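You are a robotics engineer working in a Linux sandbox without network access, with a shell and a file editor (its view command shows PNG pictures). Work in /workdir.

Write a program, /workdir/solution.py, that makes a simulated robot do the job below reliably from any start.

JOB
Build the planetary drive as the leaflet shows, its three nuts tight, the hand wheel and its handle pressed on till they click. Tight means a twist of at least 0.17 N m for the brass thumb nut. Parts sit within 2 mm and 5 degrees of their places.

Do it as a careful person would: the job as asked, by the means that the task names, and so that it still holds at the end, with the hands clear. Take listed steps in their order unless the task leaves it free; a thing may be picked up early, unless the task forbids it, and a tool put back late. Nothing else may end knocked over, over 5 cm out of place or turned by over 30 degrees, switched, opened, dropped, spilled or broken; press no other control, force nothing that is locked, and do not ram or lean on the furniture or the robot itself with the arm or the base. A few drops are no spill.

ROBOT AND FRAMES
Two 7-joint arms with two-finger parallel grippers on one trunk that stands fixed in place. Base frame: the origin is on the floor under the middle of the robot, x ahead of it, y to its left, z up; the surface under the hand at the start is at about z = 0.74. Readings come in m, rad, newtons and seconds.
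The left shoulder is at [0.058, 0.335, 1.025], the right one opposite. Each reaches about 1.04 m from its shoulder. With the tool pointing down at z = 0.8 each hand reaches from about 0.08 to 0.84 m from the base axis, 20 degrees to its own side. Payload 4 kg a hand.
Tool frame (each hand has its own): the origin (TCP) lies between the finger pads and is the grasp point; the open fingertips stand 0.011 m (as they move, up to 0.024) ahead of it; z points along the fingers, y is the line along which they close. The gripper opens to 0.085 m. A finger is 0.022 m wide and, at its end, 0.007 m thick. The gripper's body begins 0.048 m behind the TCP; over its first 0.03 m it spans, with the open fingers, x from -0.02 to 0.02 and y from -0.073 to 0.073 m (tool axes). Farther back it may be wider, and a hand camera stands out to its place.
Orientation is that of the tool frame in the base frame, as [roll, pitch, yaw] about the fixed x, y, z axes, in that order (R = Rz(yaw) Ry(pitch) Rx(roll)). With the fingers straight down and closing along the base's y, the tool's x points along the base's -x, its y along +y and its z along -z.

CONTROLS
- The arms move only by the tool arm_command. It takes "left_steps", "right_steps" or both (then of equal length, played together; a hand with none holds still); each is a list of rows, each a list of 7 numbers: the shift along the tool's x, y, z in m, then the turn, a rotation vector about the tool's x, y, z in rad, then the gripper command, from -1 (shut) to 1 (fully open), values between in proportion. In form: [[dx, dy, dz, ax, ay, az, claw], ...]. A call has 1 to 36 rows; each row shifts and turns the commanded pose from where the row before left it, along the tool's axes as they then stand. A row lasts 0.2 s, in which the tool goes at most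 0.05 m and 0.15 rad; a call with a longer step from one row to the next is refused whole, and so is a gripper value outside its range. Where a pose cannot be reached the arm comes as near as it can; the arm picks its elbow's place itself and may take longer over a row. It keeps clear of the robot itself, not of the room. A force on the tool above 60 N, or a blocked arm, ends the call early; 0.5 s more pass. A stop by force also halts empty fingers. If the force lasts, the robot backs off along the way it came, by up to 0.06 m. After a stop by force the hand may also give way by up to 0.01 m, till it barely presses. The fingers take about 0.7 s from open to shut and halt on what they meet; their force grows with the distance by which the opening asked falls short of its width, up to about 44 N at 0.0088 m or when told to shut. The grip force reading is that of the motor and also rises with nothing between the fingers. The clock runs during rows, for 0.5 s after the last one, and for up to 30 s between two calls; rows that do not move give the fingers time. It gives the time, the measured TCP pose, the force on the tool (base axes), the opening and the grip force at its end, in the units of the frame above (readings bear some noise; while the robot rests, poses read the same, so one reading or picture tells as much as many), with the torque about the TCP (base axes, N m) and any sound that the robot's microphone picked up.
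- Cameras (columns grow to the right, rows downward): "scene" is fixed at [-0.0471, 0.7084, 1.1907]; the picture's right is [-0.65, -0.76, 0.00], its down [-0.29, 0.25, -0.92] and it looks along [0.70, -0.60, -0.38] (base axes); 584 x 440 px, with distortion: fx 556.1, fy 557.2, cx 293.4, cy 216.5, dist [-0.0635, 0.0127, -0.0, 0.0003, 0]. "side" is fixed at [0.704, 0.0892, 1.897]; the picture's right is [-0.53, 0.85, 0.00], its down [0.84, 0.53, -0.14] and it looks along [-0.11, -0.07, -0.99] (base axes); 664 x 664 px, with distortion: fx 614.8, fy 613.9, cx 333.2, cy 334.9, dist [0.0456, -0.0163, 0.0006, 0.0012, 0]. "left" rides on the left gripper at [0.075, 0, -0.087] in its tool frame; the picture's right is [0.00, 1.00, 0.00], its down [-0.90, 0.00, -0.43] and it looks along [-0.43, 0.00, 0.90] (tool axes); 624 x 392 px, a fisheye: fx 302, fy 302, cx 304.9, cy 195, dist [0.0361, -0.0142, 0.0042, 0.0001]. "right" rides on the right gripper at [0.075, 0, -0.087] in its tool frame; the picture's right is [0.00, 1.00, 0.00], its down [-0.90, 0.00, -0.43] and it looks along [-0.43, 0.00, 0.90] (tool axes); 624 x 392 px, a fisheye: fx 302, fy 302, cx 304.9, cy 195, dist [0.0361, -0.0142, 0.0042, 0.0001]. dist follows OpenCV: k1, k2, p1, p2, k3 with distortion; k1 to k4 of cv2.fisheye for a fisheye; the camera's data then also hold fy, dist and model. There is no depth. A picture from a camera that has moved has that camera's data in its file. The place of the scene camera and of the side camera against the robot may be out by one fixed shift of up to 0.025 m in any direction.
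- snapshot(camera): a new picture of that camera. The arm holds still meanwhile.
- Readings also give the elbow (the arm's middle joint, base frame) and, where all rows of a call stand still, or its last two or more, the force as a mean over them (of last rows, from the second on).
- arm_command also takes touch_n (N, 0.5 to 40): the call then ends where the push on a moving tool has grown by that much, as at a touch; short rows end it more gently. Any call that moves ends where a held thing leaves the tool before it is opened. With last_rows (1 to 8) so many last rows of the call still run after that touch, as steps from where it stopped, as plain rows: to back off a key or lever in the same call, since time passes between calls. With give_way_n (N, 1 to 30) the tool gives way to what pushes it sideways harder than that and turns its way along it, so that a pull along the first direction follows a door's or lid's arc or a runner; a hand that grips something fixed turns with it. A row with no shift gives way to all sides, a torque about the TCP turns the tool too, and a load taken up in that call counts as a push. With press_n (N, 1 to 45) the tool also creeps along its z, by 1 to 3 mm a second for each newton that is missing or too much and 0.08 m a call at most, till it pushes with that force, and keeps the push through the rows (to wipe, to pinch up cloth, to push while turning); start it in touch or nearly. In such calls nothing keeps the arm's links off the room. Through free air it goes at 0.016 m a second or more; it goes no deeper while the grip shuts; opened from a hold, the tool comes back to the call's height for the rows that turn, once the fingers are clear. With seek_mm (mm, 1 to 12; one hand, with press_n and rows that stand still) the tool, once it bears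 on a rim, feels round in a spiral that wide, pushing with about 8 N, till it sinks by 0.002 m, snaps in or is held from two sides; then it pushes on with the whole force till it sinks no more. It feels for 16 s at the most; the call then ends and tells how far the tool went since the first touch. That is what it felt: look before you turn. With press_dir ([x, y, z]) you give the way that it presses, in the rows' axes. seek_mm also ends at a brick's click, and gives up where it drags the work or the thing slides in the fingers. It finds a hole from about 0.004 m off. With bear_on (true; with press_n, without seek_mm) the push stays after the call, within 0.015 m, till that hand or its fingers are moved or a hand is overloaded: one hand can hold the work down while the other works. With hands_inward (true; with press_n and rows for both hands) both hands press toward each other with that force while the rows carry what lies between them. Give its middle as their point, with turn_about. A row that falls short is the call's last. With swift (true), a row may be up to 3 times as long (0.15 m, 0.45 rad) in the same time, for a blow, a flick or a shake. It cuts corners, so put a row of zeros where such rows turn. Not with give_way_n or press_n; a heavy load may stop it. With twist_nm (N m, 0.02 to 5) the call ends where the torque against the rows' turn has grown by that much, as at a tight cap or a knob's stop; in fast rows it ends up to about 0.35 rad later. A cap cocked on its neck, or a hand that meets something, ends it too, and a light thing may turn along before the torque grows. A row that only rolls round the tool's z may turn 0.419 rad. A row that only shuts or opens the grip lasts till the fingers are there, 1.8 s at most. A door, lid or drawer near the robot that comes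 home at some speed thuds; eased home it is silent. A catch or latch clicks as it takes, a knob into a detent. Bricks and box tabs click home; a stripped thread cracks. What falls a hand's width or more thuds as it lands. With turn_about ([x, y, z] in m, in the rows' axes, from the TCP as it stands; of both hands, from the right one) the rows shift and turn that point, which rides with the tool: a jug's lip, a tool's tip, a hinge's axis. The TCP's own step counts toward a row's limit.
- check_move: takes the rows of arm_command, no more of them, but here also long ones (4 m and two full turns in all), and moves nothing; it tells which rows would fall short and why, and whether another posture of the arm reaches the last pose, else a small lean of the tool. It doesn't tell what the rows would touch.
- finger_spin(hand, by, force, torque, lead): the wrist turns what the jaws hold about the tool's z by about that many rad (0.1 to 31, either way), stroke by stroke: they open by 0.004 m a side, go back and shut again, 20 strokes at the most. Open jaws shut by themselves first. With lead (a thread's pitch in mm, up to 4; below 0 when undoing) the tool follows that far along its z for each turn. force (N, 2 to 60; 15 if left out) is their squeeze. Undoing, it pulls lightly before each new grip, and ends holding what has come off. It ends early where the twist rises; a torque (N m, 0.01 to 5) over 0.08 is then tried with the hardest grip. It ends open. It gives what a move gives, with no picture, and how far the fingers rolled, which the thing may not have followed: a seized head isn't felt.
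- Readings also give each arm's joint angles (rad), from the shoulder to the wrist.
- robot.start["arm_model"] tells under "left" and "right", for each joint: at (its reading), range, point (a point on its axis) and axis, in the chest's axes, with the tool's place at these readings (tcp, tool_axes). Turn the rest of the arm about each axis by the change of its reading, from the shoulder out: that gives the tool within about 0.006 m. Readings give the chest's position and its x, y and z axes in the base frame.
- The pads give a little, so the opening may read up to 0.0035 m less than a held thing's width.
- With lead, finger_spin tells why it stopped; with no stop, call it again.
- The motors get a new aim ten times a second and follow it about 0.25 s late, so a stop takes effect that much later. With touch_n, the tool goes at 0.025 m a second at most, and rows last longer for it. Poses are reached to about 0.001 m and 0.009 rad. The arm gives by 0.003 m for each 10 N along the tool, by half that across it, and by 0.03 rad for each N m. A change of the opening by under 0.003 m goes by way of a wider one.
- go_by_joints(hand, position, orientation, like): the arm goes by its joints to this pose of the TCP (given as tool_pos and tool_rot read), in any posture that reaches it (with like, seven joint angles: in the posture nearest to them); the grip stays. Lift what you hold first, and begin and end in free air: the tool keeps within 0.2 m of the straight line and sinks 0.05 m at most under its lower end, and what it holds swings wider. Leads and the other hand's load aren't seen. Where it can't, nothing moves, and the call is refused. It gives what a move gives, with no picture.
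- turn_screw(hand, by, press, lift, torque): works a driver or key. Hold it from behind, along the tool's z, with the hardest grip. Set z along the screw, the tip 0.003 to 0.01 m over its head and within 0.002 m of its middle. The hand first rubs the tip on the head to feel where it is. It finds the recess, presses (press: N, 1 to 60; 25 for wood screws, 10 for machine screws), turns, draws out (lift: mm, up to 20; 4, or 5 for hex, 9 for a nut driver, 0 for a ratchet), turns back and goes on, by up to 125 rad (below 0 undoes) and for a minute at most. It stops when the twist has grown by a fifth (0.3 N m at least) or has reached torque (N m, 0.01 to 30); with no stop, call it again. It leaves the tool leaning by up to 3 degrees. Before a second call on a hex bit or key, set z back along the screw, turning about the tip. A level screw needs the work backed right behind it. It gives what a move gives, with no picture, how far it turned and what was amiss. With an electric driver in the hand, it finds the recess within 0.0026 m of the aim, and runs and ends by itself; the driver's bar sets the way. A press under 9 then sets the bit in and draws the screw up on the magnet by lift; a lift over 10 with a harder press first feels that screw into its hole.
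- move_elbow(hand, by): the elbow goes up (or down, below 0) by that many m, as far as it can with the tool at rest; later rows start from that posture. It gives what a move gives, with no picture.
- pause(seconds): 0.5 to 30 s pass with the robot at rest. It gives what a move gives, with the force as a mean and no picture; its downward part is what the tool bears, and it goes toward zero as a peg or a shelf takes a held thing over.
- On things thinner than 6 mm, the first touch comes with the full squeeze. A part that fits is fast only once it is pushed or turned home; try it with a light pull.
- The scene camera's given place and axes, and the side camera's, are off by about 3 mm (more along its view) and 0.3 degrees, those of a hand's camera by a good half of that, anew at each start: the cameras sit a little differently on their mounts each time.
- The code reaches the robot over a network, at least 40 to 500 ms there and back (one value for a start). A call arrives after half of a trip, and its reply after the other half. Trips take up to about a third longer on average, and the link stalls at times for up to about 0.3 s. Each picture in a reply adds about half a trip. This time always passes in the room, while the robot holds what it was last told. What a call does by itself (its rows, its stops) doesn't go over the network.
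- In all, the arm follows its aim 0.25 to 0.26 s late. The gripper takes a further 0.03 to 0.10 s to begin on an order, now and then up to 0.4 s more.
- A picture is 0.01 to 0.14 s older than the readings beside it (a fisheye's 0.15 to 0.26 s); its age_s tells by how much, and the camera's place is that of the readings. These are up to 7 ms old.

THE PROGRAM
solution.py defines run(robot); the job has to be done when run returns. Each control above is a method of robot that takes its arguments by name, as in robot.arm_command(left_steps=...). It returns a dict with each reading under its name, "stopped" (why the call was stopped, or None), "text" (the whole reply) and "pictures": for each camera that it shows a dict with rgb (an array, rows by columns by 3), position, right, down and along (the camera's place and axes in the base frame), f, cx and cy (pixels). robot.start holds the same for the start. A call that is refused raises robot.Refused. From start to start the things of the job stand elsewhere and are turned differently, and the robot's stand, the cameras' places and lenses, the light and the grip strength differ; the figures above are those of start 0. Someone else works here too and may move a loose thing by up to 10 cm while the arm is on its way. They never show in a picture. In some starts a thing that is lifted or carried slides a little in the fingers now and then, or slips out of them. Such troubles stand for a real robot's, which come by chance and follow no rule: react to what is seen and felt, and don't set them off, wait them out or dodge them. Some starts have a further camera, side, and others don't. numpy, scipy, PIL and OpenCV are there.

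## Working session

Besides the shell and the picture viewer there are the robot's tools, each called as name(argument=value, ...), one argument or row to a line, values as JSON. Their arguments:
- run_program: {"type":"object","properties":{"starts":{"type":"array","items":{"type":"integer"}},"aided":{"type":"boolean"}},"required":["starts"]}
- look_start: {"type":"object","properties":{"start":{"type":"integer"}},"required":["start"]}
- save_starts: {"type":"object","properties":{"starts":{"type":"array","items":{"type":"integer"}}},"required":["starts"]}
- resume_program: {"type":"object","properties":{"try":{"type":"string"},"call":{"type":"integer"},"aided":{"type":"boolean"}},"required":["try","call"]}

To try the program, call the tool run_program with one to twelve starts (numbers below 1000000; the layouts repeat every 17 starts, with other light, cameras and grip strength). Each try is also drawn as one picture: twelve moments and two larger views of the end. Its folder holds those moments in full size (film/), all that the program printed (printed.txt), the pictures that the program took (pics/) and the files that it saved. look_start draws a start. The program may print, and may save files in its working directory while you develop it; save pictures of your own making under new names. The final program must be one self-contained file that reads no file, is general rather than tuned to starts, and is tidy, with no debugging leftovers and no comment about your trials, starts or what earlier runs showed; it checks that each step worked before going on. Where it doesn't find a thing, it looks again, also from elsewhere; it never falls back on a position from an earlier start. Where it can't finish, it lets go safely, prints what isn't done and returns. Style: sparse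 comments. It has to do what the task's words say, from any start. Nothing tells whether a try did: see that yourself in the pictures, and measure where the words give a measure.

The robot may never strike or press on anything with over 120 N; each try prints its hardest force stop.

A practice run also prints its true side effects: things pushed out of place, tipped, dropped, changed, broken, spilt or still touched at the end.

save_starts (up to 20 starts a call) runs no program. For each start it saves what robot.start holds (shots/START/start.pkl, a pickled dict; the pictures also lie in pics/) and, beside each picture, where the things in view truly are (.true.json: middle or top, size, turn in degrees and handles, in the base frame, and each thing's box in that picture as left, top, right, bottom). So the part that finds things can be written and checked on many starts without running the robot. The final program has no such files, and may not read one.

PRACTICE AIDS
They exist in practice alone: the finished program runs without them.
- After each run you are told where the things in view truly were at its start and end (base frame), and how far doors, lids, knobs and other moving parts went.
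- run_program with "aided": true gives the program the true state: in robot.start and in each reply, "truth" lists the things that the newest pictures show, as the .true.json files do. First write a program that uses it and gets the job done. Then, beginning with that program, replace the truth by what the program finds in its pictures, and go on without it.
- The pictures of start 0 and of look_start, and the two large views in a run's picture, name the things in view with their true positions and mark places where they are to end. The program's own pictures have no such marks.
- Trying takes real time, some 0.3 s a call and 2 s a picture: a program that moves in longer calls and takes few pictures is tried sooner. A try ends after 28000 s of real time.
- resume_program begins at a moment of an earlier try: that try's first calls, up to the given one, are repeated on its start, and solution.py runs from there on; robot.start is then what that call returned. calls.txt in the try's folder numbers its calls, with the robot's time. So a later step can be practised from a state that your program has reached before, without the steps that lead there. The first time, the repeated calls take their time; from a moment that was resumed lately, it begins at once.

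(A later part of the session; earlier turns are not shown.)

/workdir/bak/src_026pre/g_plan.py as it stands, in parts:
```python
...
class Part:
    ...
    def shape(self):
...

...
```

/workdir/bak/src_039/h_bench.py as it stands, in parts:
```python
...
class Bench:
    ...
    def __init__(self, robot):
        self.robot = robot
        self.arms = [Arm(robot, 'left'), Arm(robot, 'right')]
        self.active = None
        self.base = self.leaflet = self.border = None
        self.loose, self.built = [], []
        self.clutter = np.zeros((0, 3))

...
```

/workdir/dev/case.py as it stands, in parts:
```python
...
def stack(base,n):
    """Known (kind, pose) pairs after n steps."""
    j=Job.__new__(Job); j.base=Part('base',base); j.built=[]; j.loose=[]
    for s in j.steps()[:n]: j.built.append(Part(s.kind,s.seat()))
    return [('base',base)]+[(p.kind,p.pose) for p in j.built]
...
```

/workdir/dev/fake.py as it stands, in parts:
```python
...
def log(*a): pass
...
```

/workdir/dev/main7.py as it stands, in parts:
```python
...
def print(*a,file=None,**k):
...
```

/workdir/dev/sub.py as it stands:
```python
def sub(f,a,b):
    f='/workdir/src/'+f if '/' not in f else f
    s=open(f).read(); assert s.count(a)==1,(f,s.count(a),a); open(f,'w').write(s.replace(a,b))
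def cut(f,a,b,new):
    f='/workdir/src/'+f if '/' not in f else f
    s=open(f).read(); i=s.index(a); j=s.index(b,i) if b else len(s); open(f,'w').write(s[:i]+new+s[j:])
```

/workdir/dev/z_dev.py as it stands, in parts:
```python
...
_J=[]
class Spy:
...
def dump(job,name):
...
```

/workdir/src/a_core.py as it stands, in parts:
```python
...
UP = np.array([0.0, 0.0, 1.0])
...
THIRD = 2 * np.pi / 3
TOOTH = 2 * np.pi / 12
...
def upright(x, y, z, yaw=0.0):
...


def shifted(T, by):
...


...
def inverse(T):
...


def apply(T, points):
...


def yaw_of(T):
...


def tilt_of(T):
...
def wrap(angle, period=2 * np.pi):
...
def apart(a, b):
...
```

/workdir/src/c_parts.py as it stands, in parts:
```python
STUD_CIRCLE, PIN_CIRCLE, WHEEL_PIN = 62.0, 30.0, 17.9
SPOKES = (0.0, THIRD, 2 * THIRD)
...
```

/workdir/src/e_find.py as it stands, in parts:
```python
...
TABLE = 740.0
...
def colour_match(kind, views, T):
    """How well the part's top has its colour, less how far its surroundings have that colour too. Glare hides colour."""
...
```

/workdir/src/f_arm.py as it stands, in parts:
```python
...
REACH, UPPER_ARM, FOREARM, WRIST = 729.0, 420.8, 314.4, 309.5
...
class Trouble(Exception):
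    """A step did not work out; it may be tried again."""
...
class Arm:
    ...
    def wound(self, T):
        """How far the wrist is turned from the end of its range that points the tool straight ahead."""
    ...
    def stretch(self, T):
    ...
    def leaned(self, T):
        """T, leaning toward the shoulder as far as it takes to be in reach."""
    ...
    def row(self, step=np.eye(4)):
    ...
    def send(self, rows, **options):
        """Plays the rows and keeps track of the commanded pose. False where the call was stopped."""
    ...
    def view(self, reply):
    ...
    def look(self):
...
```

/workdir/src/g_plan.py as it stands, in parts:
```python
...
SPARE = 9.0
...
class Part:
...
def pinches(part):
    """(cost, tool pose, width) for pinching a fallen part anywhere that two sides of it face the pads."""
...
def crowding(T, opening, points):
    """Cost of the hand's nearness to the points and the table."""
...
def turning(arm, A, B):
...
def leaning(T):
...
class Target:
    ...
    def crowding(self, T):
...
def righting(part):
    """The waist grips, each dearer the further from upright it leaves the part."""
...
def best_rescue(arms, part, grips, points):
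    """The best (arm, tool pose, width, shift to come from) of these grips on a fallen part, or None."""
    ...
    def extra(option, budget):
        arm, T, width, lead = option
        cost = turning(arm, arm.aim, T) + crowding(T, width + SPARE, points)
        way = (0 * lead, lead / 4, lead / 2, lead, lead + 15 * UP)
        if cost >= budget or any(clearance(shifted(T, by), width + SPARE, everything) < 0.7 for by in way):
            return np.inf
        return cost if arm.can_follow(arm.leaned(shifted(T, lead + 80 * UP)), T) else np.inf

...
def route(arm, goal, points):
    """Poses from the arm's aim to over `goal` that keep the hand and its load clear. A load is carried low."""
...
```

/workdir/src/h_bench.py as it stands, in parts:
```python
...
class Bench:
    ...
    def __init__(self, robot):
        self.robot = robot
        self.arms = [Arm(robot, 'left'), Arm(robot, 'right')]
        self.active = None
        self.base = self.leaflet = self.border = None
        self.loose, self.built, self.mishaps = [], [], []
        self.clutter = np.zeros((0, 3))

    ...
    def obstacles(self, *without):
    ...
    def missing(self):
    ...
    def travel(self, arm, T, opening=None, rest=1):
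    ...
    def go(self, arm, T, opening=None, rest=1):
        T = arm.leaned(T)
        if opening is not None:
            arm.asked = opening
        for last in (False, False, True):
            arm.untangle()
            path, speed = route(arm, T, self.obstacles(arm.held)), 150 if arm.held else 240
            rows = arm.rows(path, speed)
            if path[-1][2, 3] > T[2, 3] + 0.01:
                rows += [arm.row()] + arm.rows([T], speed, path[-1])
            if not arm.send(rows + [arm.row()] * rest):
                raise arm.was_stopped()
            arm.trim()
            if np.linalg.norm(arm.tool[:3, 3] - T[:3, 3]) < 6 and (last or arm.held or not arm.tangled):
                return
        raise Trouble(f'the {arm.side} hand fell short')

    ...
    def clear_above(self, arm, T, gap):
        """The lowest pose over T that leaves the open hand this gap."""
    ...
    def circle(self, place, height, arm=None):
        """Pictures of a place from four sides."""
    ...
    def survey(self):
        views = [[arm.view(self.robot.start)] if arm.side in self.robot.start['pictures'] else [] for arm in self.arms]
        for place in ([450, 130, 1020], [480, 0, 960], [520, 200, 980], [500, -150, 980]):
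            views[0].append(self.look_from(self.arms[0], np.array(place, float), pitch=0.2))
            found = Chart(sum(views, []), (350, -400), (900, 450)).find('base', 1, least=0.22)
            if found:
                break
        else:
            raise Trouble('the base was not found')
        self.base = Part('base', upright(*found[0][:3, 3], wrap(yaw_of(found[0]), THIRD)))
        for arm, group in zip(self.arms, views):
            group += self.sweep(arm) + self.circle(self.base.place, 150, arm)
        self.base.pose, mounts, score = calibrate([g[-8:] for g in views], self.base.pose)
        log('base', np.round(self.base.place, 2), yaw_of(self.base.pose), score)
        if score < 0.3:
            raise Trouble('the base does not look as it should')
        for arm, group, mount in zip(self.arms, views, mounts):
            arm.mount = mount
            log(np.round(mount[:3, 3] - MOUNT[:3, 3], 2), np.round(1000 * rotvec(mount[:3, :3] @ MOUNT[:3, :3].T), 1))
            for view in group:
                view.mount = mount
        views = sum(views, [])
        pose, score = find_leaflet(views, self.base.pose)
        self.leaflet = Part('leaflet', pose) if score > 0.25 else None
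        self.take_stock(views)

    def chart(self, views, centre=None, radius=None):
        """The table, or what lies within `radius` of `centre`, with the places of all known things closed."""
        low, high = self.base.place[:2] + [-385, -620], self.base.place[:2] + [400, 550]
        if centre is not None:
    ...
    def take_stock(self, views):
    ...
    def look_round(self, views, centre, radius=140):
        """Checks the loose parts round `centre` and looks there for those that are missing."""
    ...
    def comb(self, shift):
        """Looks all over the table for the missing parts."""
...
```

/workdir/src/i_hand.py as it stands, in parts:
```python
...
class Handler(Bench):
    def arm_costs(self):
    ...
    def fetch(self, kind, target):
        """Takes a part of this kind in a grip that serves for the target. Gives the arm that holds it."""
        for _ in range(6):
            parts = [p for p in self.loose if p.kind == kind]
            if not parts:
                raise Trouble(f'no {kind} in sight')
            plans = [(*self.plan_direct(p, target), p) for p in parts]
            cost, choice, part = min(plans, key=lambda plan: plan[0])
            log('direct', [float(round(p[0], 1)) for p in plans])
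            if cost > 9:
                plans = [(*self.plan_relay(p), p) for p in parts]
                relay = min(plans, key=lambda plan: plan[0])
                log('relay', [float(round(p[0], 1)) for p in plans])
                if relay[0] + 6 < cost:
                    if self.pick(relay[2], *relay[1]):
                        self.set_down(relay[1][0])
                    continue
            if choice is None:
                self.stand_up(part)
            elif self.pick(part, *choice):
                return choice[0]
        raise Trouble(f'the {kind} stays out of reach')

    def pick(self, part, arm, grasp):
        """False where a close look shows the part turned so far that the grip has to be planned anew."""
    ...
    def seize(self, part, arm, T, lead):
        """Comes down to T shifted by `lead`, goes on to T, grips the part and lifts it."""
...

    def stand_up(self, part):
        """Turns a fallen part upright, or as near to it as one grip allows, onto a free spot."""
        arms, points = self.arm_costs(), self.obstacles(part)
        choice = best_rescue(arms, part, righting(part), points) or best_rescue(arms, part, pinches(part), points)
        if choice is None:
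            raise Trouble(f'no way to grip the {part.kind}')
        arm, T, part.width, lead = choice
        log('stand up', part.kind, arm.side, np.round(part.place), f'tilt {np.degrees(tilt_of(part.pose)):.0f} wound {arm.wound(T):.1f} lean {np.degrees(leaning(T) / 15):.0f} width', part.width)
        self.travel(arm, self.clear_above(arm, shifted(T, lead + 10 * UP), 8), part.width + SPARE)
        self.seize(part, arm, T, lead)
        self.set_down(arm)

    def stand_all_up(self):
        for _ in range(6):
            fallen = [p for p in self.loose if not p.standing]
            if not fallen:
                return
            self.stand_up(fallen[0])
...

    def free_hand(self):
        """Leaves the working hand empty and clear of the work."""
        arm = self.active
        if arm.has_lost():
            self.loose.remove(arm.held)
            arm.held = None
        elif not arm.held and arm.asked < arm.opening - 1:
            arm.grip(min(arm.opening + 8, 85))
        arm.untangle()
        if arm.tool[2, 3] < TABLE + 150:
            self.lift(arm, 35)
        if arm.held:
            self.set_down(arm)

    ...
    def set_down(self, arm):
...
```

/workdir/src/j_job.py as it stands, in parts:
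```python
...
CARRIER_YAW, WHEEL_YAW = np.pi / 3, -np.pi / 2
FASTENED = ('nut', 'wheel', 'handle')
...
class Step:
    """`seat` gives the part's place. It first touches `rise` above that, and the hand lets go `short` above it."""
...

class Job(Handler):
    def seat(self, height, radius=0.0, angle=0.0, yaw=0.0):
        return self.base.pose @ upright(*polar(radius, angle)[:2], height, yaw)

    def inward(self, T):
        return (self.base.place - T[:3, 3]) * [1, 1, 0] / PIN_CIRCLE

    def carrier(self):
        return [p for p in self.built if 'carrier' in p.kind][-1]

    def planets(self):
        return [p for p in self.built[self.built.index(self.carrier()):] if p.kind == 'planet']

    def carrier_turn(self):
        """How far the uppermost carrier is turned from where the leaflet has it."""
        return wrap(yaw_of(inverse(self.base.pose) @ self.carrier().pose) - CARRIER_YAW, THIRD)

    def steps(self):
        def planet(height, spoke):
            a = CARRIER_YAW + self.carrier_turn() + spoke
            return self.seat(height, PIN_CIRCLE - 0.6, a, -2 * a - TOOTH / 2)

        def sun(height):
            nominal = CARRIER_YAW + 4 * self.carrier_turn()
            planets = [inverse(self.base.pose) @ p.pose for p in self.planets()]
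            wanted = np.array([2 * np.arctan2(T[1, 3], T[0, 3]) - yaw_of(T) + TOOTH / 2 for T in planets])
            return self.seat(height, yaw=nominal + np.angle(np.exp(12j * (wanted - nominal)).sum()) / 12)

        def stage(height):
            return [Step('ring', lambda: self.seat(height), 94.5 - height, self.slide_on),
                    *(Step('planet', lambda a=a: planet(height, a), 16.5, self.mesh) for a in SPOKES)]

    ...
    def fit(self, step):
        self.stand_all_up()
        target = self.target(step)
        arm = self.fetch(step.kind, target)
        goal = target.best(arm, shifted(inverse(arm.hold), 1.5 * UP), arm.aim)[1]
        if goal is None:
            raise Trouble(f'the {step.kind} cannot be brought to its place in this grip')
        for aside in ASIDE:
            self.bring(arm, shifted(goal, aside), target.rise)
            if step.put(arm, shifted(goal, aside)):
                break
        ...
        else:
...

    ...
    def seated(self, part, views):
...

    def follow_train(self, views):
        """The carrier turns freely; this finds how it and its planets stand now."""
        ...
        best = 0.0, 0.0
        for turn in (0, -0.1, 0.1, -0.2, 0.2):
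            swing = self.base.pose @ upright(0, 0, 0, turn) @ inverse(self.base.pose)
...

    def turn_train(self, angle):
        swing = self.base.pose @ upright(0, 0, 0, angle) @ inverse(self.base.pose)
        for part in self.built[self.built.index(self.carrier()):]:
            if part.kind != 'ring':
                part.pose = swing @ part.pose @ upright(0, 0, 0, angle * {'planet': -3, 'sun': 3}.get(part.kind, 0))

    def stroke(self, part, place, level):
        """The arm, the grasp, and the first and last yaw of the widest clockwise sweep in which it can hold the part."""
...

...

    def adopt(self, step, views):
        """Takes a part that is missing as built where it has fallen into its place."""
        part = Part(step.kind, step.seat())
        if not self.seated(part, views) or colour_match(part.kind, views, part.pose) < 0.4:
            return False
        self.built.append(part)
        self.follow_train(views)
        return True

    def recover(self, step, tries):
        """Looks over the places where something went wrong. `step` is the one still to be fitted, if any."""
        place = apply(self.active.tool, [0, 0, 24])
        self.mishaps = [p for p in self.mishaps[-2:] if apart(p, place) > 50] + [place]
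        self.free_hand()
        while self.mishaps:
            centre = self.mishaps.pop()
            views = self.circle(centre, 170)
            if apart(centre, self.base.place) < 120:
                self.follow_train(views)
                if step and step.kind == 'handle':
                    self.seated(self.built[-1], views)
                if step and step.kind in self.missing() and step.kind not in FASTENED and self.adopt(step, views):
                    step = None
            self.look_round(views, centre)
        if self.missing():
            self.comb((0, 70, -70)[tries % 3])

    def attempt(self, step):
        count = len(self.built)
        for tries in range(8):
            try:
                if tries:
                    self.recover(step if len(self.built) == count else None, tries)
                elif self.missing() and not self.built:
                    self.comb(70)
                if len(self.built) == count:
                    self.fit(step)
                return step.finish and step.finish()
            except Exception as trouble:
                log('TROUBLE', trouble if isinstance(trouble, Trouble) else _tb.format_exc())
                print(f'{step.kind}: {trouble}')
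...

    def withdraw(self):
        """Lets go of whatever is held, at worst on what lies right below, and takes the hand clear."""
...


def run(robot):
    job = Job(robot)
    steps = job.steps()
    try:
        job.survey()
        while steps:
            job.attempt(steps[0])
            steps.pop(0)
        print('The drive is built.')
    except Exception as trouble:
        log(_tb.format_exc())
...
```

```bash
cd /workdir; cp -r src bak/src_042pre; python - <<'E'
import sys; sys.path.insert(0,'dev')
from sub import *
# ---- hand
cut('i_hand.py','    def stand_up(self','    def free_hand','''    def stand_up(self, part):
        """Puts a part on a free spot, as upright as one grip allows. False where the fingers cannot get at it."""
        arms, points = self.arm_costs(), self.obstacles(part)
        choice = best_rescue(arms, part, righting(part), points) or best_rescue(arms, part, pinches(part), points)
        if choice is None:
            return False
        if part in self.built:
            self.built.remove(part)
            self.loose.append(part)
        arm, T, part.width, lead = choice
        log('stand up', part.kind, arm.side, np.round(part.place), f'tilt {np.degrees(tilt_of(part.pose)):.0f} wound {arm.wound(T):.1f} lean {np.degrees(leaning(T) / 15):.0f} width', part.width)
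        self.travel(arm, self.clear_above(arm, shifted(T, lead + 10 * UP), 8), part.width + SPARE)
        self.seize(part, arm, T, lead)
        self.set_down(arm)
        return True

''')
sub('i_hand.py','''            if choice is None:
                self.stand_up(part)
            elif self.pick(part, *choice):
                return choice[0]
''','''            if choice is None:
                if not self.stand_up(part):
                    break
            elif self.pick(part, *choice):
                return choice[0]
''')
sub('g_plan.py','''        cost = turning(arm, arm.aim, T) + crowding(T, width + SPARE, points)
''','''        cost = turning(arm, arm.aim, T) + crowding(T, width + SPARE, points) + 3 * (arm.stretch(shifted(T, 80 * UP)) > REACH)
''')
# ---- bench
sub('h_bench.py','''            rows = arm.rows(path, speed)
            if path[-1][2, 3] > T[2, 3] + 0.01:
''','''            rows = arm.rows(path, speed)
            if path[0][2, 3] > arm.aim[2, 3] + 5:
                rows = arm.rows(path[:1], speed) + [arm.row()] + arm.rows(path[1:], speed, path[0])
            if path[-1][2, 3] > T[2, 3] + 0.01:
''')
sub('h_bench.py','''        views = [[arm.view(self.robot.start)] if arm.side in self.robot.start['pictures'] else [] for arm in self.arms]
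''','''        views = [[arm.look()] for arm in self.arms]
''')
sub('h_bench.py','''        self.take_stock(views)

''','''        self.take_stock(views)
        if self.missing():
            self.comb(70)

''')
sub('h_bench.py','''        self.loose, self.built, self.mishaps = [], [], []
''','''        self.loose, self.built = [], []
''')
# ---- job
sub('j_job.py','''class Job(Handler):
''','''class Job(Handler):
    def __init__(self, robot):
        super().__init__(robot)
        self.steps, self.done, self.mishaps = self.list_steps(), 0, []

''')
cut('j_job.py','    def carrier_turn(self)','        def sun(height)','''    def carrier_turn(self):
        """How far the uppermost carrier is turned from where the leaflet has it; it turns four times as far as the one below."""
        turn = 0.0
        for part in [p for p in self.built if 'carrier' in p.kind]:
            turn = 4 * turn + wrap(yaw_of(inverse(self.base.pose) @ part.pose) - CARRIER_YAW - 4 * turn, THIRD)
        return turn

    def list_steps(self):
        def planet(height):
            angles = CARRIER_YAW + self.carrier_turn() + np.array(SPOKES)
            seats = [self.seat(height, PIN_CIRCLE - 0.6, a, -2 * a - TOOTH / 2) for a in angles]
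            return next(T for T in seats if all(apart(T[:3, 3], p.place) > 10 for p in self.planets()))

''')
sub('j_job.py','''                    *(Step('planet', lambda a=a: planet(height, a), 16.5, self.mesh) for a in SPOKES)]''','''                    *(Step('planet', lambda: planet(height), 16.5, self.mesh) for _ in SPOKES)]''')
sub('j_job.py','''        self.stand_all_up()
''','')
sub('j_job.py','''    def follow_train(self, views):''','''    def follow_train(self, views, most=0.2):''')
sub('j_job.py','''        for turn in (0, -0.1, 0.1, -0.2, 0.2):''','''        for turn in np.arange(-most, most + 0.05, 0.1):''')
cut('j_job.py','    def turn_train(self','    def stroke','''    def turn_train(self, angle):
        for part in [p for p in self.built[:0:-1] if p.kind != 'ring']:
            swing = self.base.pose @ upright(0, 0, 0, angle) @ inverse(self.base.pose)
            part.pose = swing @ part.pose @ upright(0, 0, 0, angle * {'planet': -3, 'sun': 3}.get(part.kind, 0))
            angle /= 4 if 'carrier' in part.kind else 1

''')
cut('j_job.py','    def adopt(self','    def withdraw','''    def adopt(self, step, views):
        """Takes a part that is missing as built where it has fallen into its place."""
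        part = Part(step.kind, step.seat())
        if self.seated(part, views) and colour_match(part.kind, views, part.pose) >= 0.4:
            self.built.append(part)
            self.follow_train(views)

    def uppermost(self):
        """The parts that can be lifted off again."""
        top = [p for p in self.built[-1:] if p.place[2] < TABLE + 82]
        return self.planets() if top and top[0].kind == 'planet' else top

    def look_over(self, centre):
        views = self.circle(centre, 170)
        if apart(centre, self.base.place) > 120:
            return self.look_round(views, centre)
        self.follow_train(views, 1.0)
        step = self.steps[len(self.built)]
        if step.kind == 'handle':
            self.seated(self.built[-1], views)
        if step.kind in self.missing() and step.kind not in FASTENED:
            self.adopt(step, views)
        self.look_round(views, centre)
        if not self.missing() and not self.fallen():
            self.built = [p for p in self.built if p not in self.uppermost() or self.seated(p, views)]
            if self.missing():
                self.look_round(views, centre)

    def fallen(self):
        return [p for p in self.loose if not p.standing]

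    def put_right(self, shift):
        """Looks over the places where something went wrong and stands up what has fallen.

        Where that lies too deep in the drive, the parts over it come off first."""
        for _ in range(14):
            if self.mishaps:
                self.free_hand()
                while self.mishaps:
                    self.look_over(self.mishaps.pop())
                if self.missing():
                    self.comb(shift)
            if not self.fallen():
                return
            part = self.fallen()[0]
            inside = apart(part.middle, self.base.place) < 70 + part.shape.radius
            self.mishaps += [self.base.place] * inside
            if not any(map(self.stand_up, [part] + self.uppermost() * inside)):
                raise Trouble(f'no way to grip the {part.kind}')
        raise Trouble(f'the {part.kind} does not stay upright')

    def advance(self):
        self.done = min(self.done, len(self.built))
        step = self.steps[self.done]
        if len(self.built) == self.done:
            self.fit(step)
        if step.finish:
            step.finish()
        self.done += 1

    def build(self):
        """Works through the steps. After trouble it goes on from what it then finds."""
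        troubles = []
        while self.done < len(self.steps):
            try:
                if not self.loose and not self.built:
                    self.survey()
                self.put_right((70, 0, -70)[len(troubles) % 3])
                self.advance()
            except Exception as trouble:
                log('TROUBLE', trouble if isinstance(trouble, Trouble) else _tb.format_exc())
                print(f'{self.steps[self.done].kind}: {trouble}')
                troubles.append(self.done)
                if troubles.count(self.done) == 8 or len(troubles) == 30:
                    raise
                place = apply(self.active.tool, [0, 0, 24])
                self.mishaps = [p for p in self.mishaps[-2:] if apart(p, place) > 50] + [place]

''')
cut('j_job.py','def run(robot)',None,'''def run(robot):
    job = Job(robot)
    try:
        job.build()
        print('The drive is built.')
    except Exception as trouble:
        log(_tb.format_exc())
        print(f'Stopped: {trouble}. Not done: {", ".join(step.kind for step in job.steps[job.done:])}.')
    job.withdraw()
''')
E
cat dev/build.py dev/final.py dev/rep.py; sed -n 1,80p dev/fake.py
```

```text
import sys,glob,base64,pickle
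# usage: build.py main.py [state.pkl]
s=''.join(open(f).read() for f in sorted(glob.glob('/workdir/src/[a-y]_*.py')))+open('/workdir/dev/z_dev.py').read()
blob=None
if len(sys.argv)>2:
    b=open(sys.argv[2],'rb').read(); blob=base64.b64encode(b).decode(); print('call',pickle.loads(b)['call'])
s+=f'\nBLOB={blob!r}\n'+open(sys.argv[1]).read()
open('/workdir/solution.py','w').write(s); compile(s,'s','exec')
import glob,re,ast
s=''.join(open(f).read() for f in sorted(glob.glob('/workdir/src/[a-y]_*.py')))
out=[]
for l in s.split('\n'):
    if l.strip().startswith('log('): continue
    out.append(l)
s='\n'.join(out)
assert not re.search(r'\blog\(|[^.]\bwhere\(|_tb|open\(',s), re.search(r'\blog\(|[^.]\bwhere\(|_tb|open\(',s)
compile(s,'s','exec')
open('/workdir/solution.py','w').write(s); print(len(out),'lines')
import sys,glob,re
for d in sorted(glob.glob(f'/workdir/runs/{sys.argv[1]}*')):
    L=open(d+'/log.txt').read().split('\n'); step=''
    print('---',d.split('/')[-1],L[-2][:14])
    for l in L:
        if '=====' in l: step=l.split('=====')[1].strip()
        m=re.search(r'built .*\[(.*)\] yaw (\S+) score (\S+)',l)
        bad=m and (float(m[3])<0.42 or max(abs(float(x)) for x in m[1].split())>1.5)
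        if bad or re.search('DROP|TROUBLE|Traceback|Error|stand up|set down|traced|sought|ASIDE|thud|crack|blocked|force on the tool above|out of reach',l): print('  ',step,'|',l[:170])
    print('   tight',re.findall(r'tight at (\S+)','\n'.join(L)),'grip',re.findall(r'gripped .* G (\S+)','\n'.join(L))[:1],'spins',''.join('S' if 'twist' in l else '-' for l in L if 'finger_spin' in l),'lowers',sum('lowered' in l for l in L))
# offline planner check from state_00.pkl of runs: fake.py RUN ...
exec(open('/workdir/dev/dv.py').read())
for f in sorted(glob.glob('/workdir/src/[f-y]_*.py')): exec(open(f).read())
import time
np.set_printoptions(suppress=True)
def log(*a): pass
class R: pass
def load(D,k=0):
    r=R(); r.start=pickle.load(open(f'/workdir/shots/{int(rundir(D).split("start")[-1])%17}/start.pkl','rb'))
    job=Job(r); st=state(D,k)
    job.base=Part('base',st['base']); job.leaflet=None if st['leaflet'] is None else Part('leaflet',st['leaflet']); job.border=st['border']; job.clutter=st['clutter']
    job.loose=[Part(*p) for p in st['loose']]; job.built=[Part(*p) for p in st['built']]; job.active=job.arms[st['active']]
    for a,(m,aim,asked,held,hold),sh in zip(job.arms,st['arms'],st['shoulders']): a.mount,a.aim,a.asked,a.shoulder=m,aim,asked,sh
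    return job
if __name__=='__main__':
  for D in sys.argv[1:]:
    job=load(D); print(D,np.round(job.base.place),len(job.loose)); line=[]
    for step in job.steps():
        t=time.time(); kind=step.kind; out=''; tg=job.target(step)
        for k in range(3):
            parts=[p for p in job.loose if p.kind==kind]
            cost,ch,part=min([(*job.plan_direct(p,tg),p) for p in parts],key=lambda a:a[0])
            if cost>9:
                c2,ch2,p2=min([(*job.plan_relay(p),p) for p in parts],key=lambda a:a[0])
                if c2+6<cost:
                    arm,H=ch2; g=job.best_spot(arm,H,p2.pose@H,job.free_spots(p2))[1]
                    out+=f' relay{np.degrees(leaning(H)/15):.0f}'; p2.pose=g; job.active=arm; arm.aim=g@H; continue
            break
        if ch is None: line.append(kind+' FAIL'); job.loose.remove(part); part.pose=step.seat(); job.built.append(part); continue
        arm,H=ch; job.active=arm
        g=tg.best(arm,H,part.pose@H)[1]
        if kind=='planet': out+=f' rad{np.degrees(np.arcsin(min(1,abs(job.inward(g)@(g@H)[:3,0])))):.0f}'
        line.append(f'{kind[:6]} {arm.side[0]} c{cost:.0f} L{np.degrees(leaning(H)/15):.0f} g{clearance(part.pose@H,part.width+SPARE,job.obstacles(part)):.0f}/{clearance(g@H,part.width+6,job.obstacles(part)):.0f}'+out)
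        arm.aim=g@H; job.loose.remove(part); part.pose=step.seat(); job.built.append(part)
    print('  '+' | '.join(line))
```

```bash
cd /workdir; python - <<'E'
import sys; sys.path.insert(0,'dev')
from sub import *
sub('j_job.py','''        step = self.steps[len(self.built)]
''','''        step = self.steps[min(len(self.built), len(self.steps) - 1)]
''')
sub('j_job.py','''            inside = apart(part.middle, self.base.place) < 70 + part.shape.radius
            self.mishaps += [self.base.place] * inside
            if not any(map(self.stand_up, [part] + self.uppermost() * inside)):
''','''            over = []
            if apart(part.middle, self.base.place) < 70 + part.shape.radius:
                self.mishaps, over = [self.base.place], self.uppermost()
            if not any(map(self.stand_up, [part] + over)):
''')
E
sed -i 's/for step in job.steps():/for step in job.steps:/' dev/fake.py
sed -i 's/for s in j.steps()\[:n\]/for s in j.list_steps()[:n]/' dev/case.py
cat > dev/main1.py <<'E'

_run=run; _init=Job.__init__; _advance=Job.advance
def _init2(self,robot): _init(self,robot); _J.append(self)
def _advance2(self):
    k=min(self.done,len(self.built)); dump(self,f'{k:02d}'); log('=====',k,self.steps[k].kind); return _advance(self)
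Job.__init__=_init2; Job.advance=_advance2
def run(robot): _run(Spy(robot))
E
cat > dev/main7.py <<'E'

_bring=Job.bring; _seen=set(); _rng=[None]; _drops=[]
def _bring2(self,arm,goal,rise):
    rng=_rng[0]; k=len(self.built); part=arm.held
    if k not in _seen and rng.random()<PROB.get(part.kind,PROB['other']) and k>=FIRST:
        _seen.add(k)
        T=arm.leaned(shifted(goal, UP * (rise + 10)) @ inverse(arm.hold))
        path=route(arm,T,self.obstacles(part)); R=rng.uniform(apart(goal[:3,3],self.base.place)+4,REACH_OUT+0.7*part.shape.radius)
        n=next((i for i,P in enumerate(path) if apart((P@arm.hold)[:3,3],self.base.place)<R),len(path)-1)
        rows=arm.rows(path[:n+1],150)
        if len(rows)>8: arm.send(rows[:-8]); rows=rows[-8:]
        rows[-1][6]=(part.width+10)/42.5-1
        arm.asked=part.width+10; arm.send(rows+[arm.row()]*3)
        log('DROP',part.kind,np.round((arm.tool@arm.hold)[:3,3]-self.base.place)); _drops.append(k)
        self.loose.remove(part); arm.held=None
        raise Trouble('provoked')
    _seen.add(k)
    return _bring(self,arm,goal,rise)
Job.bring=_bring2
_run=run; _init=Job.__init__; _advance=Job.advance
def _init2(self,robot):
    _init(self,robot); _J.append(self); _rng[0]=np.random.default_rng(int(abs(self.arms[0].tool[0,3])*1000)%1000+SEED)
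def _advance2(self):
    k=min(self.done,len(self.built)); dump(self,f'{k:02d}'); log('=====',k,self.steps[k].kind)
    if k>=LAST: self.done=len(self.steps); return
    return _advance(self)
Job.__init__=_init2; Job.advance=_advance2
def print(*a,file=None,**k):
    import builtins
    if file or str(a[0]).startswith(('Stopped','The drive')): builtins.print(*(a if file else [a[0][:90],_drops]),file=file,**k)
def run(robot): _run(Spy(robot))
PROB,SEED,FIRST,LAST,REACH_OUT={'planet':0.4,'other':0.35},0,0,14,45
E
python dev/fake.py 039_start139 | cut -c1-600; python dev/build.py dev/main7.py
```

```text
039_start139 [615. -10. 740.] 19
  bearin r c0 L0 g30/5 | pulley l c2 L0 g30/14 | ring l c2 L0 g30/4 | planet l c1 L0 g24/1 rad0 | planet l c2 L3 g18/2 rad0 | planet r c2 L0 g18/1 rad0 | sun ca r c0 L0 g30/11 | ring r c1 L0 g30/9 | planet r c0 L0 g30/1 rad0 | planet r c1 L0 g30/1 rad0 | planet r c1 L0 g30/1 rad0 | sun r c0 L0 g30/11 | bridge l c6 L12 g30/14 | bearin r c2 L0 g15/2 | nut r c0 L0 g30/14 | nut r c0 L0 g21/8 | nut r c1 L3 g13/9 | wheel r c0 L0 g30/7 | handle r c0 L0 g16/9
```

run_program(
  starts=[119,120,122,123,124,126],
  aided=true,
)

```text
start 119: the program ran to its end; ended at 643 s after 397 calls; force stops 0; side effects: none; picture: runs/042_start119/film.png
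truly, at the start (base frame, m): ball bearing middle [0.509, -0.032, 0.744], turned 148.0 degrees; ball bearing middle [0.714, -0.407, 0.744], turned -123.0 degrees; pulley carrier middle [0.524, 0.461, 0.758], turned 170.0 degrees; sun carrier middle [0.763, -0.18, 0.761], turned 162.0 degrees; ring gear middle [0.53, 0.215, 0.752], turned -14.0 degrees; planet gear middle [0.553, -0.172, 0.749], turned 59.0 degrees; planet gear middle [0.497, 0.077, 0.749], turned 150.0 degrees; planet gear middle [0.507, -0.287, 0.749], turned 26.0 degrees; ring gear middle [0.726, 0.253, 0.752], turned -69.0 degrees; planet gear middle [0.559, 0.098, 0.749], turned -92.0 degrees; planet gear middle [0.794, 0.051, 0.749], turned 85.0 degrees; planet gear middle [0.568, -0.364, 0.749], turned -60.0 degrees; sun gear middle [0.636, -0.25, 0.765], turned -54.0 degrees; bearing bridge middle [0.66, 0.44, 0.746], turned 94.0 degrees; brass thumb nut middle [0.93, -0.317, 0.747], turned 84.0 degrees; brass thumb nut middle [0.84, -0.241, 0.747], turned -47.0 degrees
truly, at the end (base frame, m): ball bearing middle [0.665, 0.041, 0.827], turned 56.0 degrees; ball bearing middle [0.665, 0.04, 0.753], turned -123.0 degrees; pulley carrier middle [0.669, 0.047, 0.769], turned 149.0 degrees; sun carrier middle [0.669, 0.047, 0.791], turned 150.0 degrees; ring gear middle [0.674, 0.04, 0.808], turned -90.0 degrees; planet gear middle [0.68, 0.066, 0.779], turned 16.0 degrees; planet gear middle [0.679, 0.015, 0.779], turned 134.0 degrees; planet gear middle [0.68, 0.066, 0.804], turned 16.0 degrees; ring gear middle [0.673, 0.04, 0.783], turned -90.0 degrees; planet gear middle [0.635, 0.041, 0.779], turned -164.0 degrees; planet gear middle [0.68, 0.014, 0.804], turned 137.0 degrees; planet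 gear middle [0.635, 0.04, 0.804], turned -103.0 degrees; sun gear middle [0.665, 0.04, 0.82], turned -63.0 degrees; bearing bridge middle [0.657, 0.054, 0.827], turned 30.0 degrees; brass thumb nut middle [0.93, -0.317, 0.747], turned 84.0 degrees; brass thumb nut middle [0.84, -0.241, 0.747], turned -47.0 degrees
The drive is built. [0, 3, 12]

start 120: the program ran to its end; ended at 952 s after 578 calls; force stops 0; side effects: none; picture: runs/042_start120/film.png
truly, at the start (base frame, m): ball bearing middle [0.734, -0.114, 0.744], turned -53.0 degrees; ball bearing middle [0.309, -0.272, 0.744], turned -156.0 degrees; pulley carrier middle [0.513, 0.395, 0.758], turned 99.0 degrees; sun carrier middle [0.714, 0.002, 0.761], turned -137.0 degrees; ring gear middle [0.516, 0.198, 0.752], turned 117.0 degrees; planet gear middle [0.8, -0.314, 0.749], turned -35.0 degrees; planet gear middle [0.797, -0.073, 0.749], turned 168.0 degrees; planet gear middle [0.569, -0.217, 0.749], turned -111.0 degrees; ring gear middle [0.729, 0.186, 0.752], turned -102.0 degrees; planet gear middle [0.48, -0.019, 0.749], turned 116.0 degrees; planet gear middle [0.503, -0.163, 0.749], turned 71.0 degrees; planet gear middle [0.706, -0.393, 0.749], turned 117.0 degrees; sun gear middle [0.679, -0.144, 0.765], turned 158.0 degrees; bearing bridge middle [0.816, 0.367, 0.746], turned -72.0 degrees; brass thumb nut middle [0.375, -0.273, 0.747], turned 55.0 degrees; brass thumb nut middle [0.917, -0.311, 0.747], turned 64.0 degrees
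truly, at the end (base frame, m): ball bearing middle [0.615, -0.01, 0.827], turned -53.0 degrees; ball bearing middle [0.615, -0.01, 0.753], turned -156.0 degrees; pulley carrier middle [0.619, -0.017, 0.769], turned 29.0 degrees; sun carrier middle [0.608, -0.01, 0.791], turned -91.0 degrees; ring gear middle [0.611, -0.003, 0.808], turned 30.0 degrees; planet gear middle [0.63, 0.015, 0.804], turned 165.0 degrees; planet gear middle [0.63, -0.037, 0.804], turned -166.0 degrees; planet gear middle [0.63, -0.037, 0.779], turned -15.0 degrees; ring gear middle [0.623, -0.011, 0.783], turned -90.0 degrees; planet gear middle [0.585, -0.01, 0.779], turned -165.0 degrees; planet gear middle [0.63, 0.015, 0.779], turned 74.0 degrees; planet gear middle [0.585, -0.011, 0.804], turned 14.0 degrees; sun gear middle [0.615, -0.01, 0.82], turned 151.0 degrees; bearing bridge middle [0.631, -0.01, 0.827], turned -90.0 degrees; brass thumb nut middle [0.375, -0.273, 0.747], turned 55.0 degrees; brass thumb nut middle [0.917, -0.311, 0.747], turned 64.0 degrees
The drive is built. [3, 9]

start 122: the program ran to its end; ended at 3588 s after 1806 calls; force stops 0; side effects: none; picture: runs/042_start122/film.png
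truly, at the start (base frame, m): ball bearing middle [0.488, -0.233, 0.744], turned -73.0 degrees; ball bearing middle [0.691, -0.114, 0.744], turned -151.0 degrees; pulley carrier middle [0.469, 0.44, 0.758], turned -80.0 degrees; sun carrier middle [0.454, -0.147, 0.761], turned 131.0 degrees; ring gear middle [0.472, 0.241, 0.752], turned 171.0 degrees; planet gear middle [0.724, 0.037, 0.749], turned -167.0 degrees; planet gear middle [0.491, 0.02, 0.749], turned -65.0 degrees; planet gear middle [0.375, -0.3, 0.749], turned -173.0 degrees; ring gear middle [0.65, 0.177, 0.752], turned -20.0 degrees; planet gear middle [0.649, -0.295, 0.749], turned 13.0 degrees; planet gear middle [0.466, -0.331, 0.749], turned -174.0 degrees; planet gear middle [0.59, -0.374, 0.749], turned -106.0 degrees; sun gear middle [0.711, -0.188, 0.765], turned -26.0 degrees; bearing bridge middle [0.892, 0.294, 0.746], turned -37.0 degrees; brass thumb nut middle [0.571, -0.32, 0.747], turned 46.0 degrees; brass thumb nut middle [0.706, -0.306, 0.747], turned -36.0 degrees
truly, at the end (base frame, m): ball bearing middle [0.413, -0.021, 0.744], turned -47.0 degrees; ball bearing middle [0.615, -0.01, 0.753], turned -148.0 degrees; pulley carrier middle [0.607, -0.011, 0.769], turned -90.0 degrees; sun carrier middle [0.619, -0.005, 0.791], turned 150.0 degrees; ring gear middle [0.611, -0.018, 0.783], turned 150.0 degrees; planet gear middle [0.63, 0.015, 0.804], turned 16.0 degrees; planet gear middle [0.63, 0.015, 0.779], turned -161.0 degrees; planet gear middle [0.585, -0.011, 0.804], turned -107.0 degrees; ring gear middle [0.624, -0.011, 0.808], turned -90.0 degrees; planet gear middle [0.63, -0.036, 0.779], turned 109.0 degrees; planet gear middle [0.585, -0.011, 0.779], turned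 45.0 degrees; planet gear middle [0.63, -0.037, 0.804], turned -103.0 degrees; sun gear middle [0.615, -0.011, 0.82], turned 31.0 degrees; bearing bridge middle [0.555, 0.054, 0.771], turned 5.0 degrees; brass thumb nut middle [0.571, -0.32, 0.747], turned 46.0 degrees; brass thumb nut middle [0.706, -0.306, 0.747], turned -36.0 degrees
Stopped: the bridge is not between the fingers. Not done: bridge, bearing, nut, nut, nut,  [0, 2, 5, 6, 7, 9, 12]

start 123: the program ran to its end; ended at 1458 s after 746 calls; force stops 0; side effects: none; picture: runs/042_start123/film.png
truly, at the start (base frame, m): ball bearing middle [0.362, -0.08, 0.744], turned -177.0 degrees; ball bearing middle [0.411, -0.202, 0.744], turned 69.0 degrees; pulley carrier middle [0.47, 0.373, 0.758], turned 141.0 degrees; sun carrier middle [0.682, -0.037, 0.761], turned 88.0 degrees; ring gear middle [0.463, 0.222, 0.752], turned -42.0 degrees; planet gear middle [0.588, -0.078, 0.749], turned -110.0 degrees; planet gear middle [0.733, 0.14, 0.749], turned -113.0 degrees; planet gear middle [0.606, -0.233, 0.749], turned -71.0 degrees; ring gear middle [0.669, 0.295, 0.752], turned -95.0 degrees; planet gear middle [0.428, 0.06, 0.749], turned 149.0 degrees; planet gear middle [0.6, -0.015, 0.749], turned -72.0 degrees; planet gear middle [0.759, -0.131, 0.749], turned -164.0 degrees; sun gear middle [0.587, -0.171, 0.765], turned 177.0 degrees; bearing bridge middle [0.689, 0.461, 0.746], turned -170.0 degrees; brass thumb nut middle [0.673, -0.149, 0.747], turned -166.0 degrees; brass thumb nut middle [0.474, -0.357, 0.747], turned 169.0 degrees
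truly, at the end (base frame, m): ball bearing middle [0.615, 0.091, 0.753], turned -177.0 degrees; ball bearing middle [0.615, 0.09, 0.827], turned -166.0 degrees; pulley carrier middle [0.619, 0.085, 0.769], turned 31.0 degrees; sun carrier middle [0.618, 0.084, 0.791], turned 30.0 degrees; ring gear middle [0.611, 0.097, 0.808], turned 30.0 degrees; planet gear middle [0.63, 0.065, 0.779], turned -135.0 degrees; planet gear middle [0.63, 0.117, 0.779], turned -137.0 degrees; planet gear middle [0.584, 0.091, 0.804], turned 77.0 degrees; ring gear middle [0.623, 0.09, 0.783], turned -90.0 degrees; planet gear middle [0.585, 0.091, 0.779], turned -134.0 degrees; planet gear middle [0.63, 0.116, 0.804], turned -18.0 degrees; planet gear middle [0.629, 0.065, 0.804], turned -107.0 degrees; sun gear middle [0.615, 0.09, 0.82], turned 121.0 degrees; bearing bridge middle [0.608, 0.077, 0.827], turned 150.0 degrees; brass thumb nut middle [0.673, -0.149, 0.747], turned -166.0 degrees; brass thumb nut middle [0.474, -0.357, 0.747], turned 169.0 degrees
The drive is built. [1, 2, 9, 10, 11, 13]

start 124: the program ran to its end; ended at 1326 s after 784 calls; force stops 0; side effects: none; picture: runs/042_start124/film.png
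truly, at the start (base frame, m): ball bearing middle [0.568, -0.121, 0.744], turned -93.0 degrees; ball bearing middle [0.412, -0.041, 0.744], turned -52.0 degrees; pulley carrier middle [0.407, 0.164, 0.758], turned 31.0 degrees; sun carrier middle [0.423, -0.257, 0.761], turned -152.0 degrees; ring gear middle [0.757, 0.361, 0.752], turned -1.0 degrees; planet gear middle [0.557, 0.158, 0.749], turned 178.0 degrees; planet gear middle [0.499, 0.069, 0.749], turned 104.0 degrees; planet gear middle [0.594, -0.397, 0.749], turned 25.0 degrees; ring gear middle [0.727, 0.162, 0.752], turned 82.0 degrees; planet gear middle [0.736, -0.045, 0.749], turned -28.0 degrees; planet gear middle [0.476, -0.096, 0.749], turned 134.0 degrees; planet gear middle [0.738, -0.166, 0.749], turned -59.0 degrees; sun gear middle [0.59, -0.314, 0.765], turned 14.0 degrees; bearing bridge middle [0.574, 0.34, 0.746], turned 33.0 degrees; brass thumb nut middle [0.792, -0.096, 0.747], turned 75.0 degrees; brass thumb nut middle [0.717, -0.307, 0.747], turned 78.0 degrees
truly, at the end (base frame, m): ball bearing middle [0.615, -0.01, 0.753], turned 102.0 degrees; ball bearing middle [0.615, -0.011, 0.827], turned -45.0 degrees; pulley carrier middle [0.619, -0.017, 0.769], turned 30.0 degrees; sun carrier middle [0.608, -0.01, 0.791], turned -91.0 degrees; ring gear middle [0.611, -0.003, 0.808], turned 30.0 degrees; planet gear middle [0.63, -0.036, 0.779], turned 16.0 degrees; planet gear middle [0.631, 0.016, 0.779], turned 76.0 degrees; planet gear middle [0.63, 0.016, 0.804], turned 43.0 degrees; ring gear middle [0.611, -0.003, 0.783], turned 30.0 degrees; planet gear middle [0.63, -0.036, 0.804], turned 74.0 degrees; planet gear middle [0.586, -0.01, 0.779], turned -162.0 degrees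; planet gear middle [0.585, -0.01, 0.804], turned 165.0 degrees; sun gear middle [0.615, -0.01, 0.82], turned 31.0 degrees; bearing bridge middle [0.608, 0.003, 0.827], turned 30.0 degrees; brass thumb nut middle [0.792, -0.096, 0.747], turned 75.0 degrees; brass thumb nut middle [0.717, -0.307, 0.747], turned 78.0 degrees
The drive is built. [0, 4, 5, 8, 9, 10, 12]

start 126: the program ran to its end; ended at 1459 s after 755 calls; force stops 0; side effects: none; picture: runs/042_start126/film.png
truly, at the start (base frame, m): ball bearing middle [0.586, -0.053, 0.744], turned 90.0 degrees; ball bearing middle [0.931, -0.174, 0.744], turned 14.0 degrees; pulley carrier middle [0.614, 0.471, 0.758], turned -165.0 degrees; sun carrier middle [0.482, 0.052, 0.761], turned 18.0 degrees; ring gear middle [0.529, 0.228, 0.752], turned 128.0 degrees; planet gear middle [0.725, 0.121, 0.749], turned 170.0 degrees; planet gear middle [0.673, -0.066, 0.749], turned 172.0 degrees; planet gear middle [0.601, -0.181, 0.749], turned -67.0 degrees; ring gear middle [0.701, 0.292, 0.752], turned -91.0 degrees; planet gear middle [0.532, -0.153, 0.749], turned 7.0 degrees; planet gear middle [0.853, -0.344, 0.749], turned 31.0 degrees; planet gear middle [0.673, -0.004, 0.749], turned 15.0 degrees; sun gear middle [0.549, -0.314, 0.765], turned 66.0 degrees; bearing bridge middle [0.797, 0.449, 0.746], turned 159.0 degrees; brass thumb nut middle [0.72, 0.069, 0.747], turned -115.0 degrees; brass thumb nut middle [0.74, 0.02, 0.747], turned -170.0 degrees
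truly, at the end (base frame, m): ball bearing middle [0.615, 0.09, 0.753], turned 91.0 degrees; ball bearing middle [0.615, 0.09, 0.827], turned -15.0 degrees; pulley carrier middle [0.619, 0.096, 0.769], turned 150.0 degrees; sun carrier middle [0.62, 0.084, 0.791], turned 30.0 degrees; ring gear middle [0.61, 0.083, 0.783], turned 150.0 degrees; planet gear middle [0.586, 0.09, 0.779], turned -163.0 degrees; planet gear middle [0.63, 0.116, 0.804], turned -14.0 degrees; planet gear middle [0.631, 0.064, 0.804], turned -49.0 degrees; ring gear middle [0.611, 0.083, 0.808], turned 150.0 degrees; planet gear middle [0.63, 0.064, 0.779], turned -46.0 degrees; planet gear middle [0.586, 0.09, 0.804], turned 76.0 degrees; planet gear middle [0.631, 0.116, 0.779], turned 78.0 degrees; sun gear middle [0.616, 0.09, 0.82], turned -118.0 degrees; bearing bridge middle [0.607, 0.076, 0.827], turned 150.0 degrees; brass thumb nut middle [0.72, 0.069, 0.747], turned -115.0 degrees; brass thumb nut middle [0.74, 0.02, 0.747], turned -170.0 degrees
The drive is built. [2, 7, 8, 9, 11]
```

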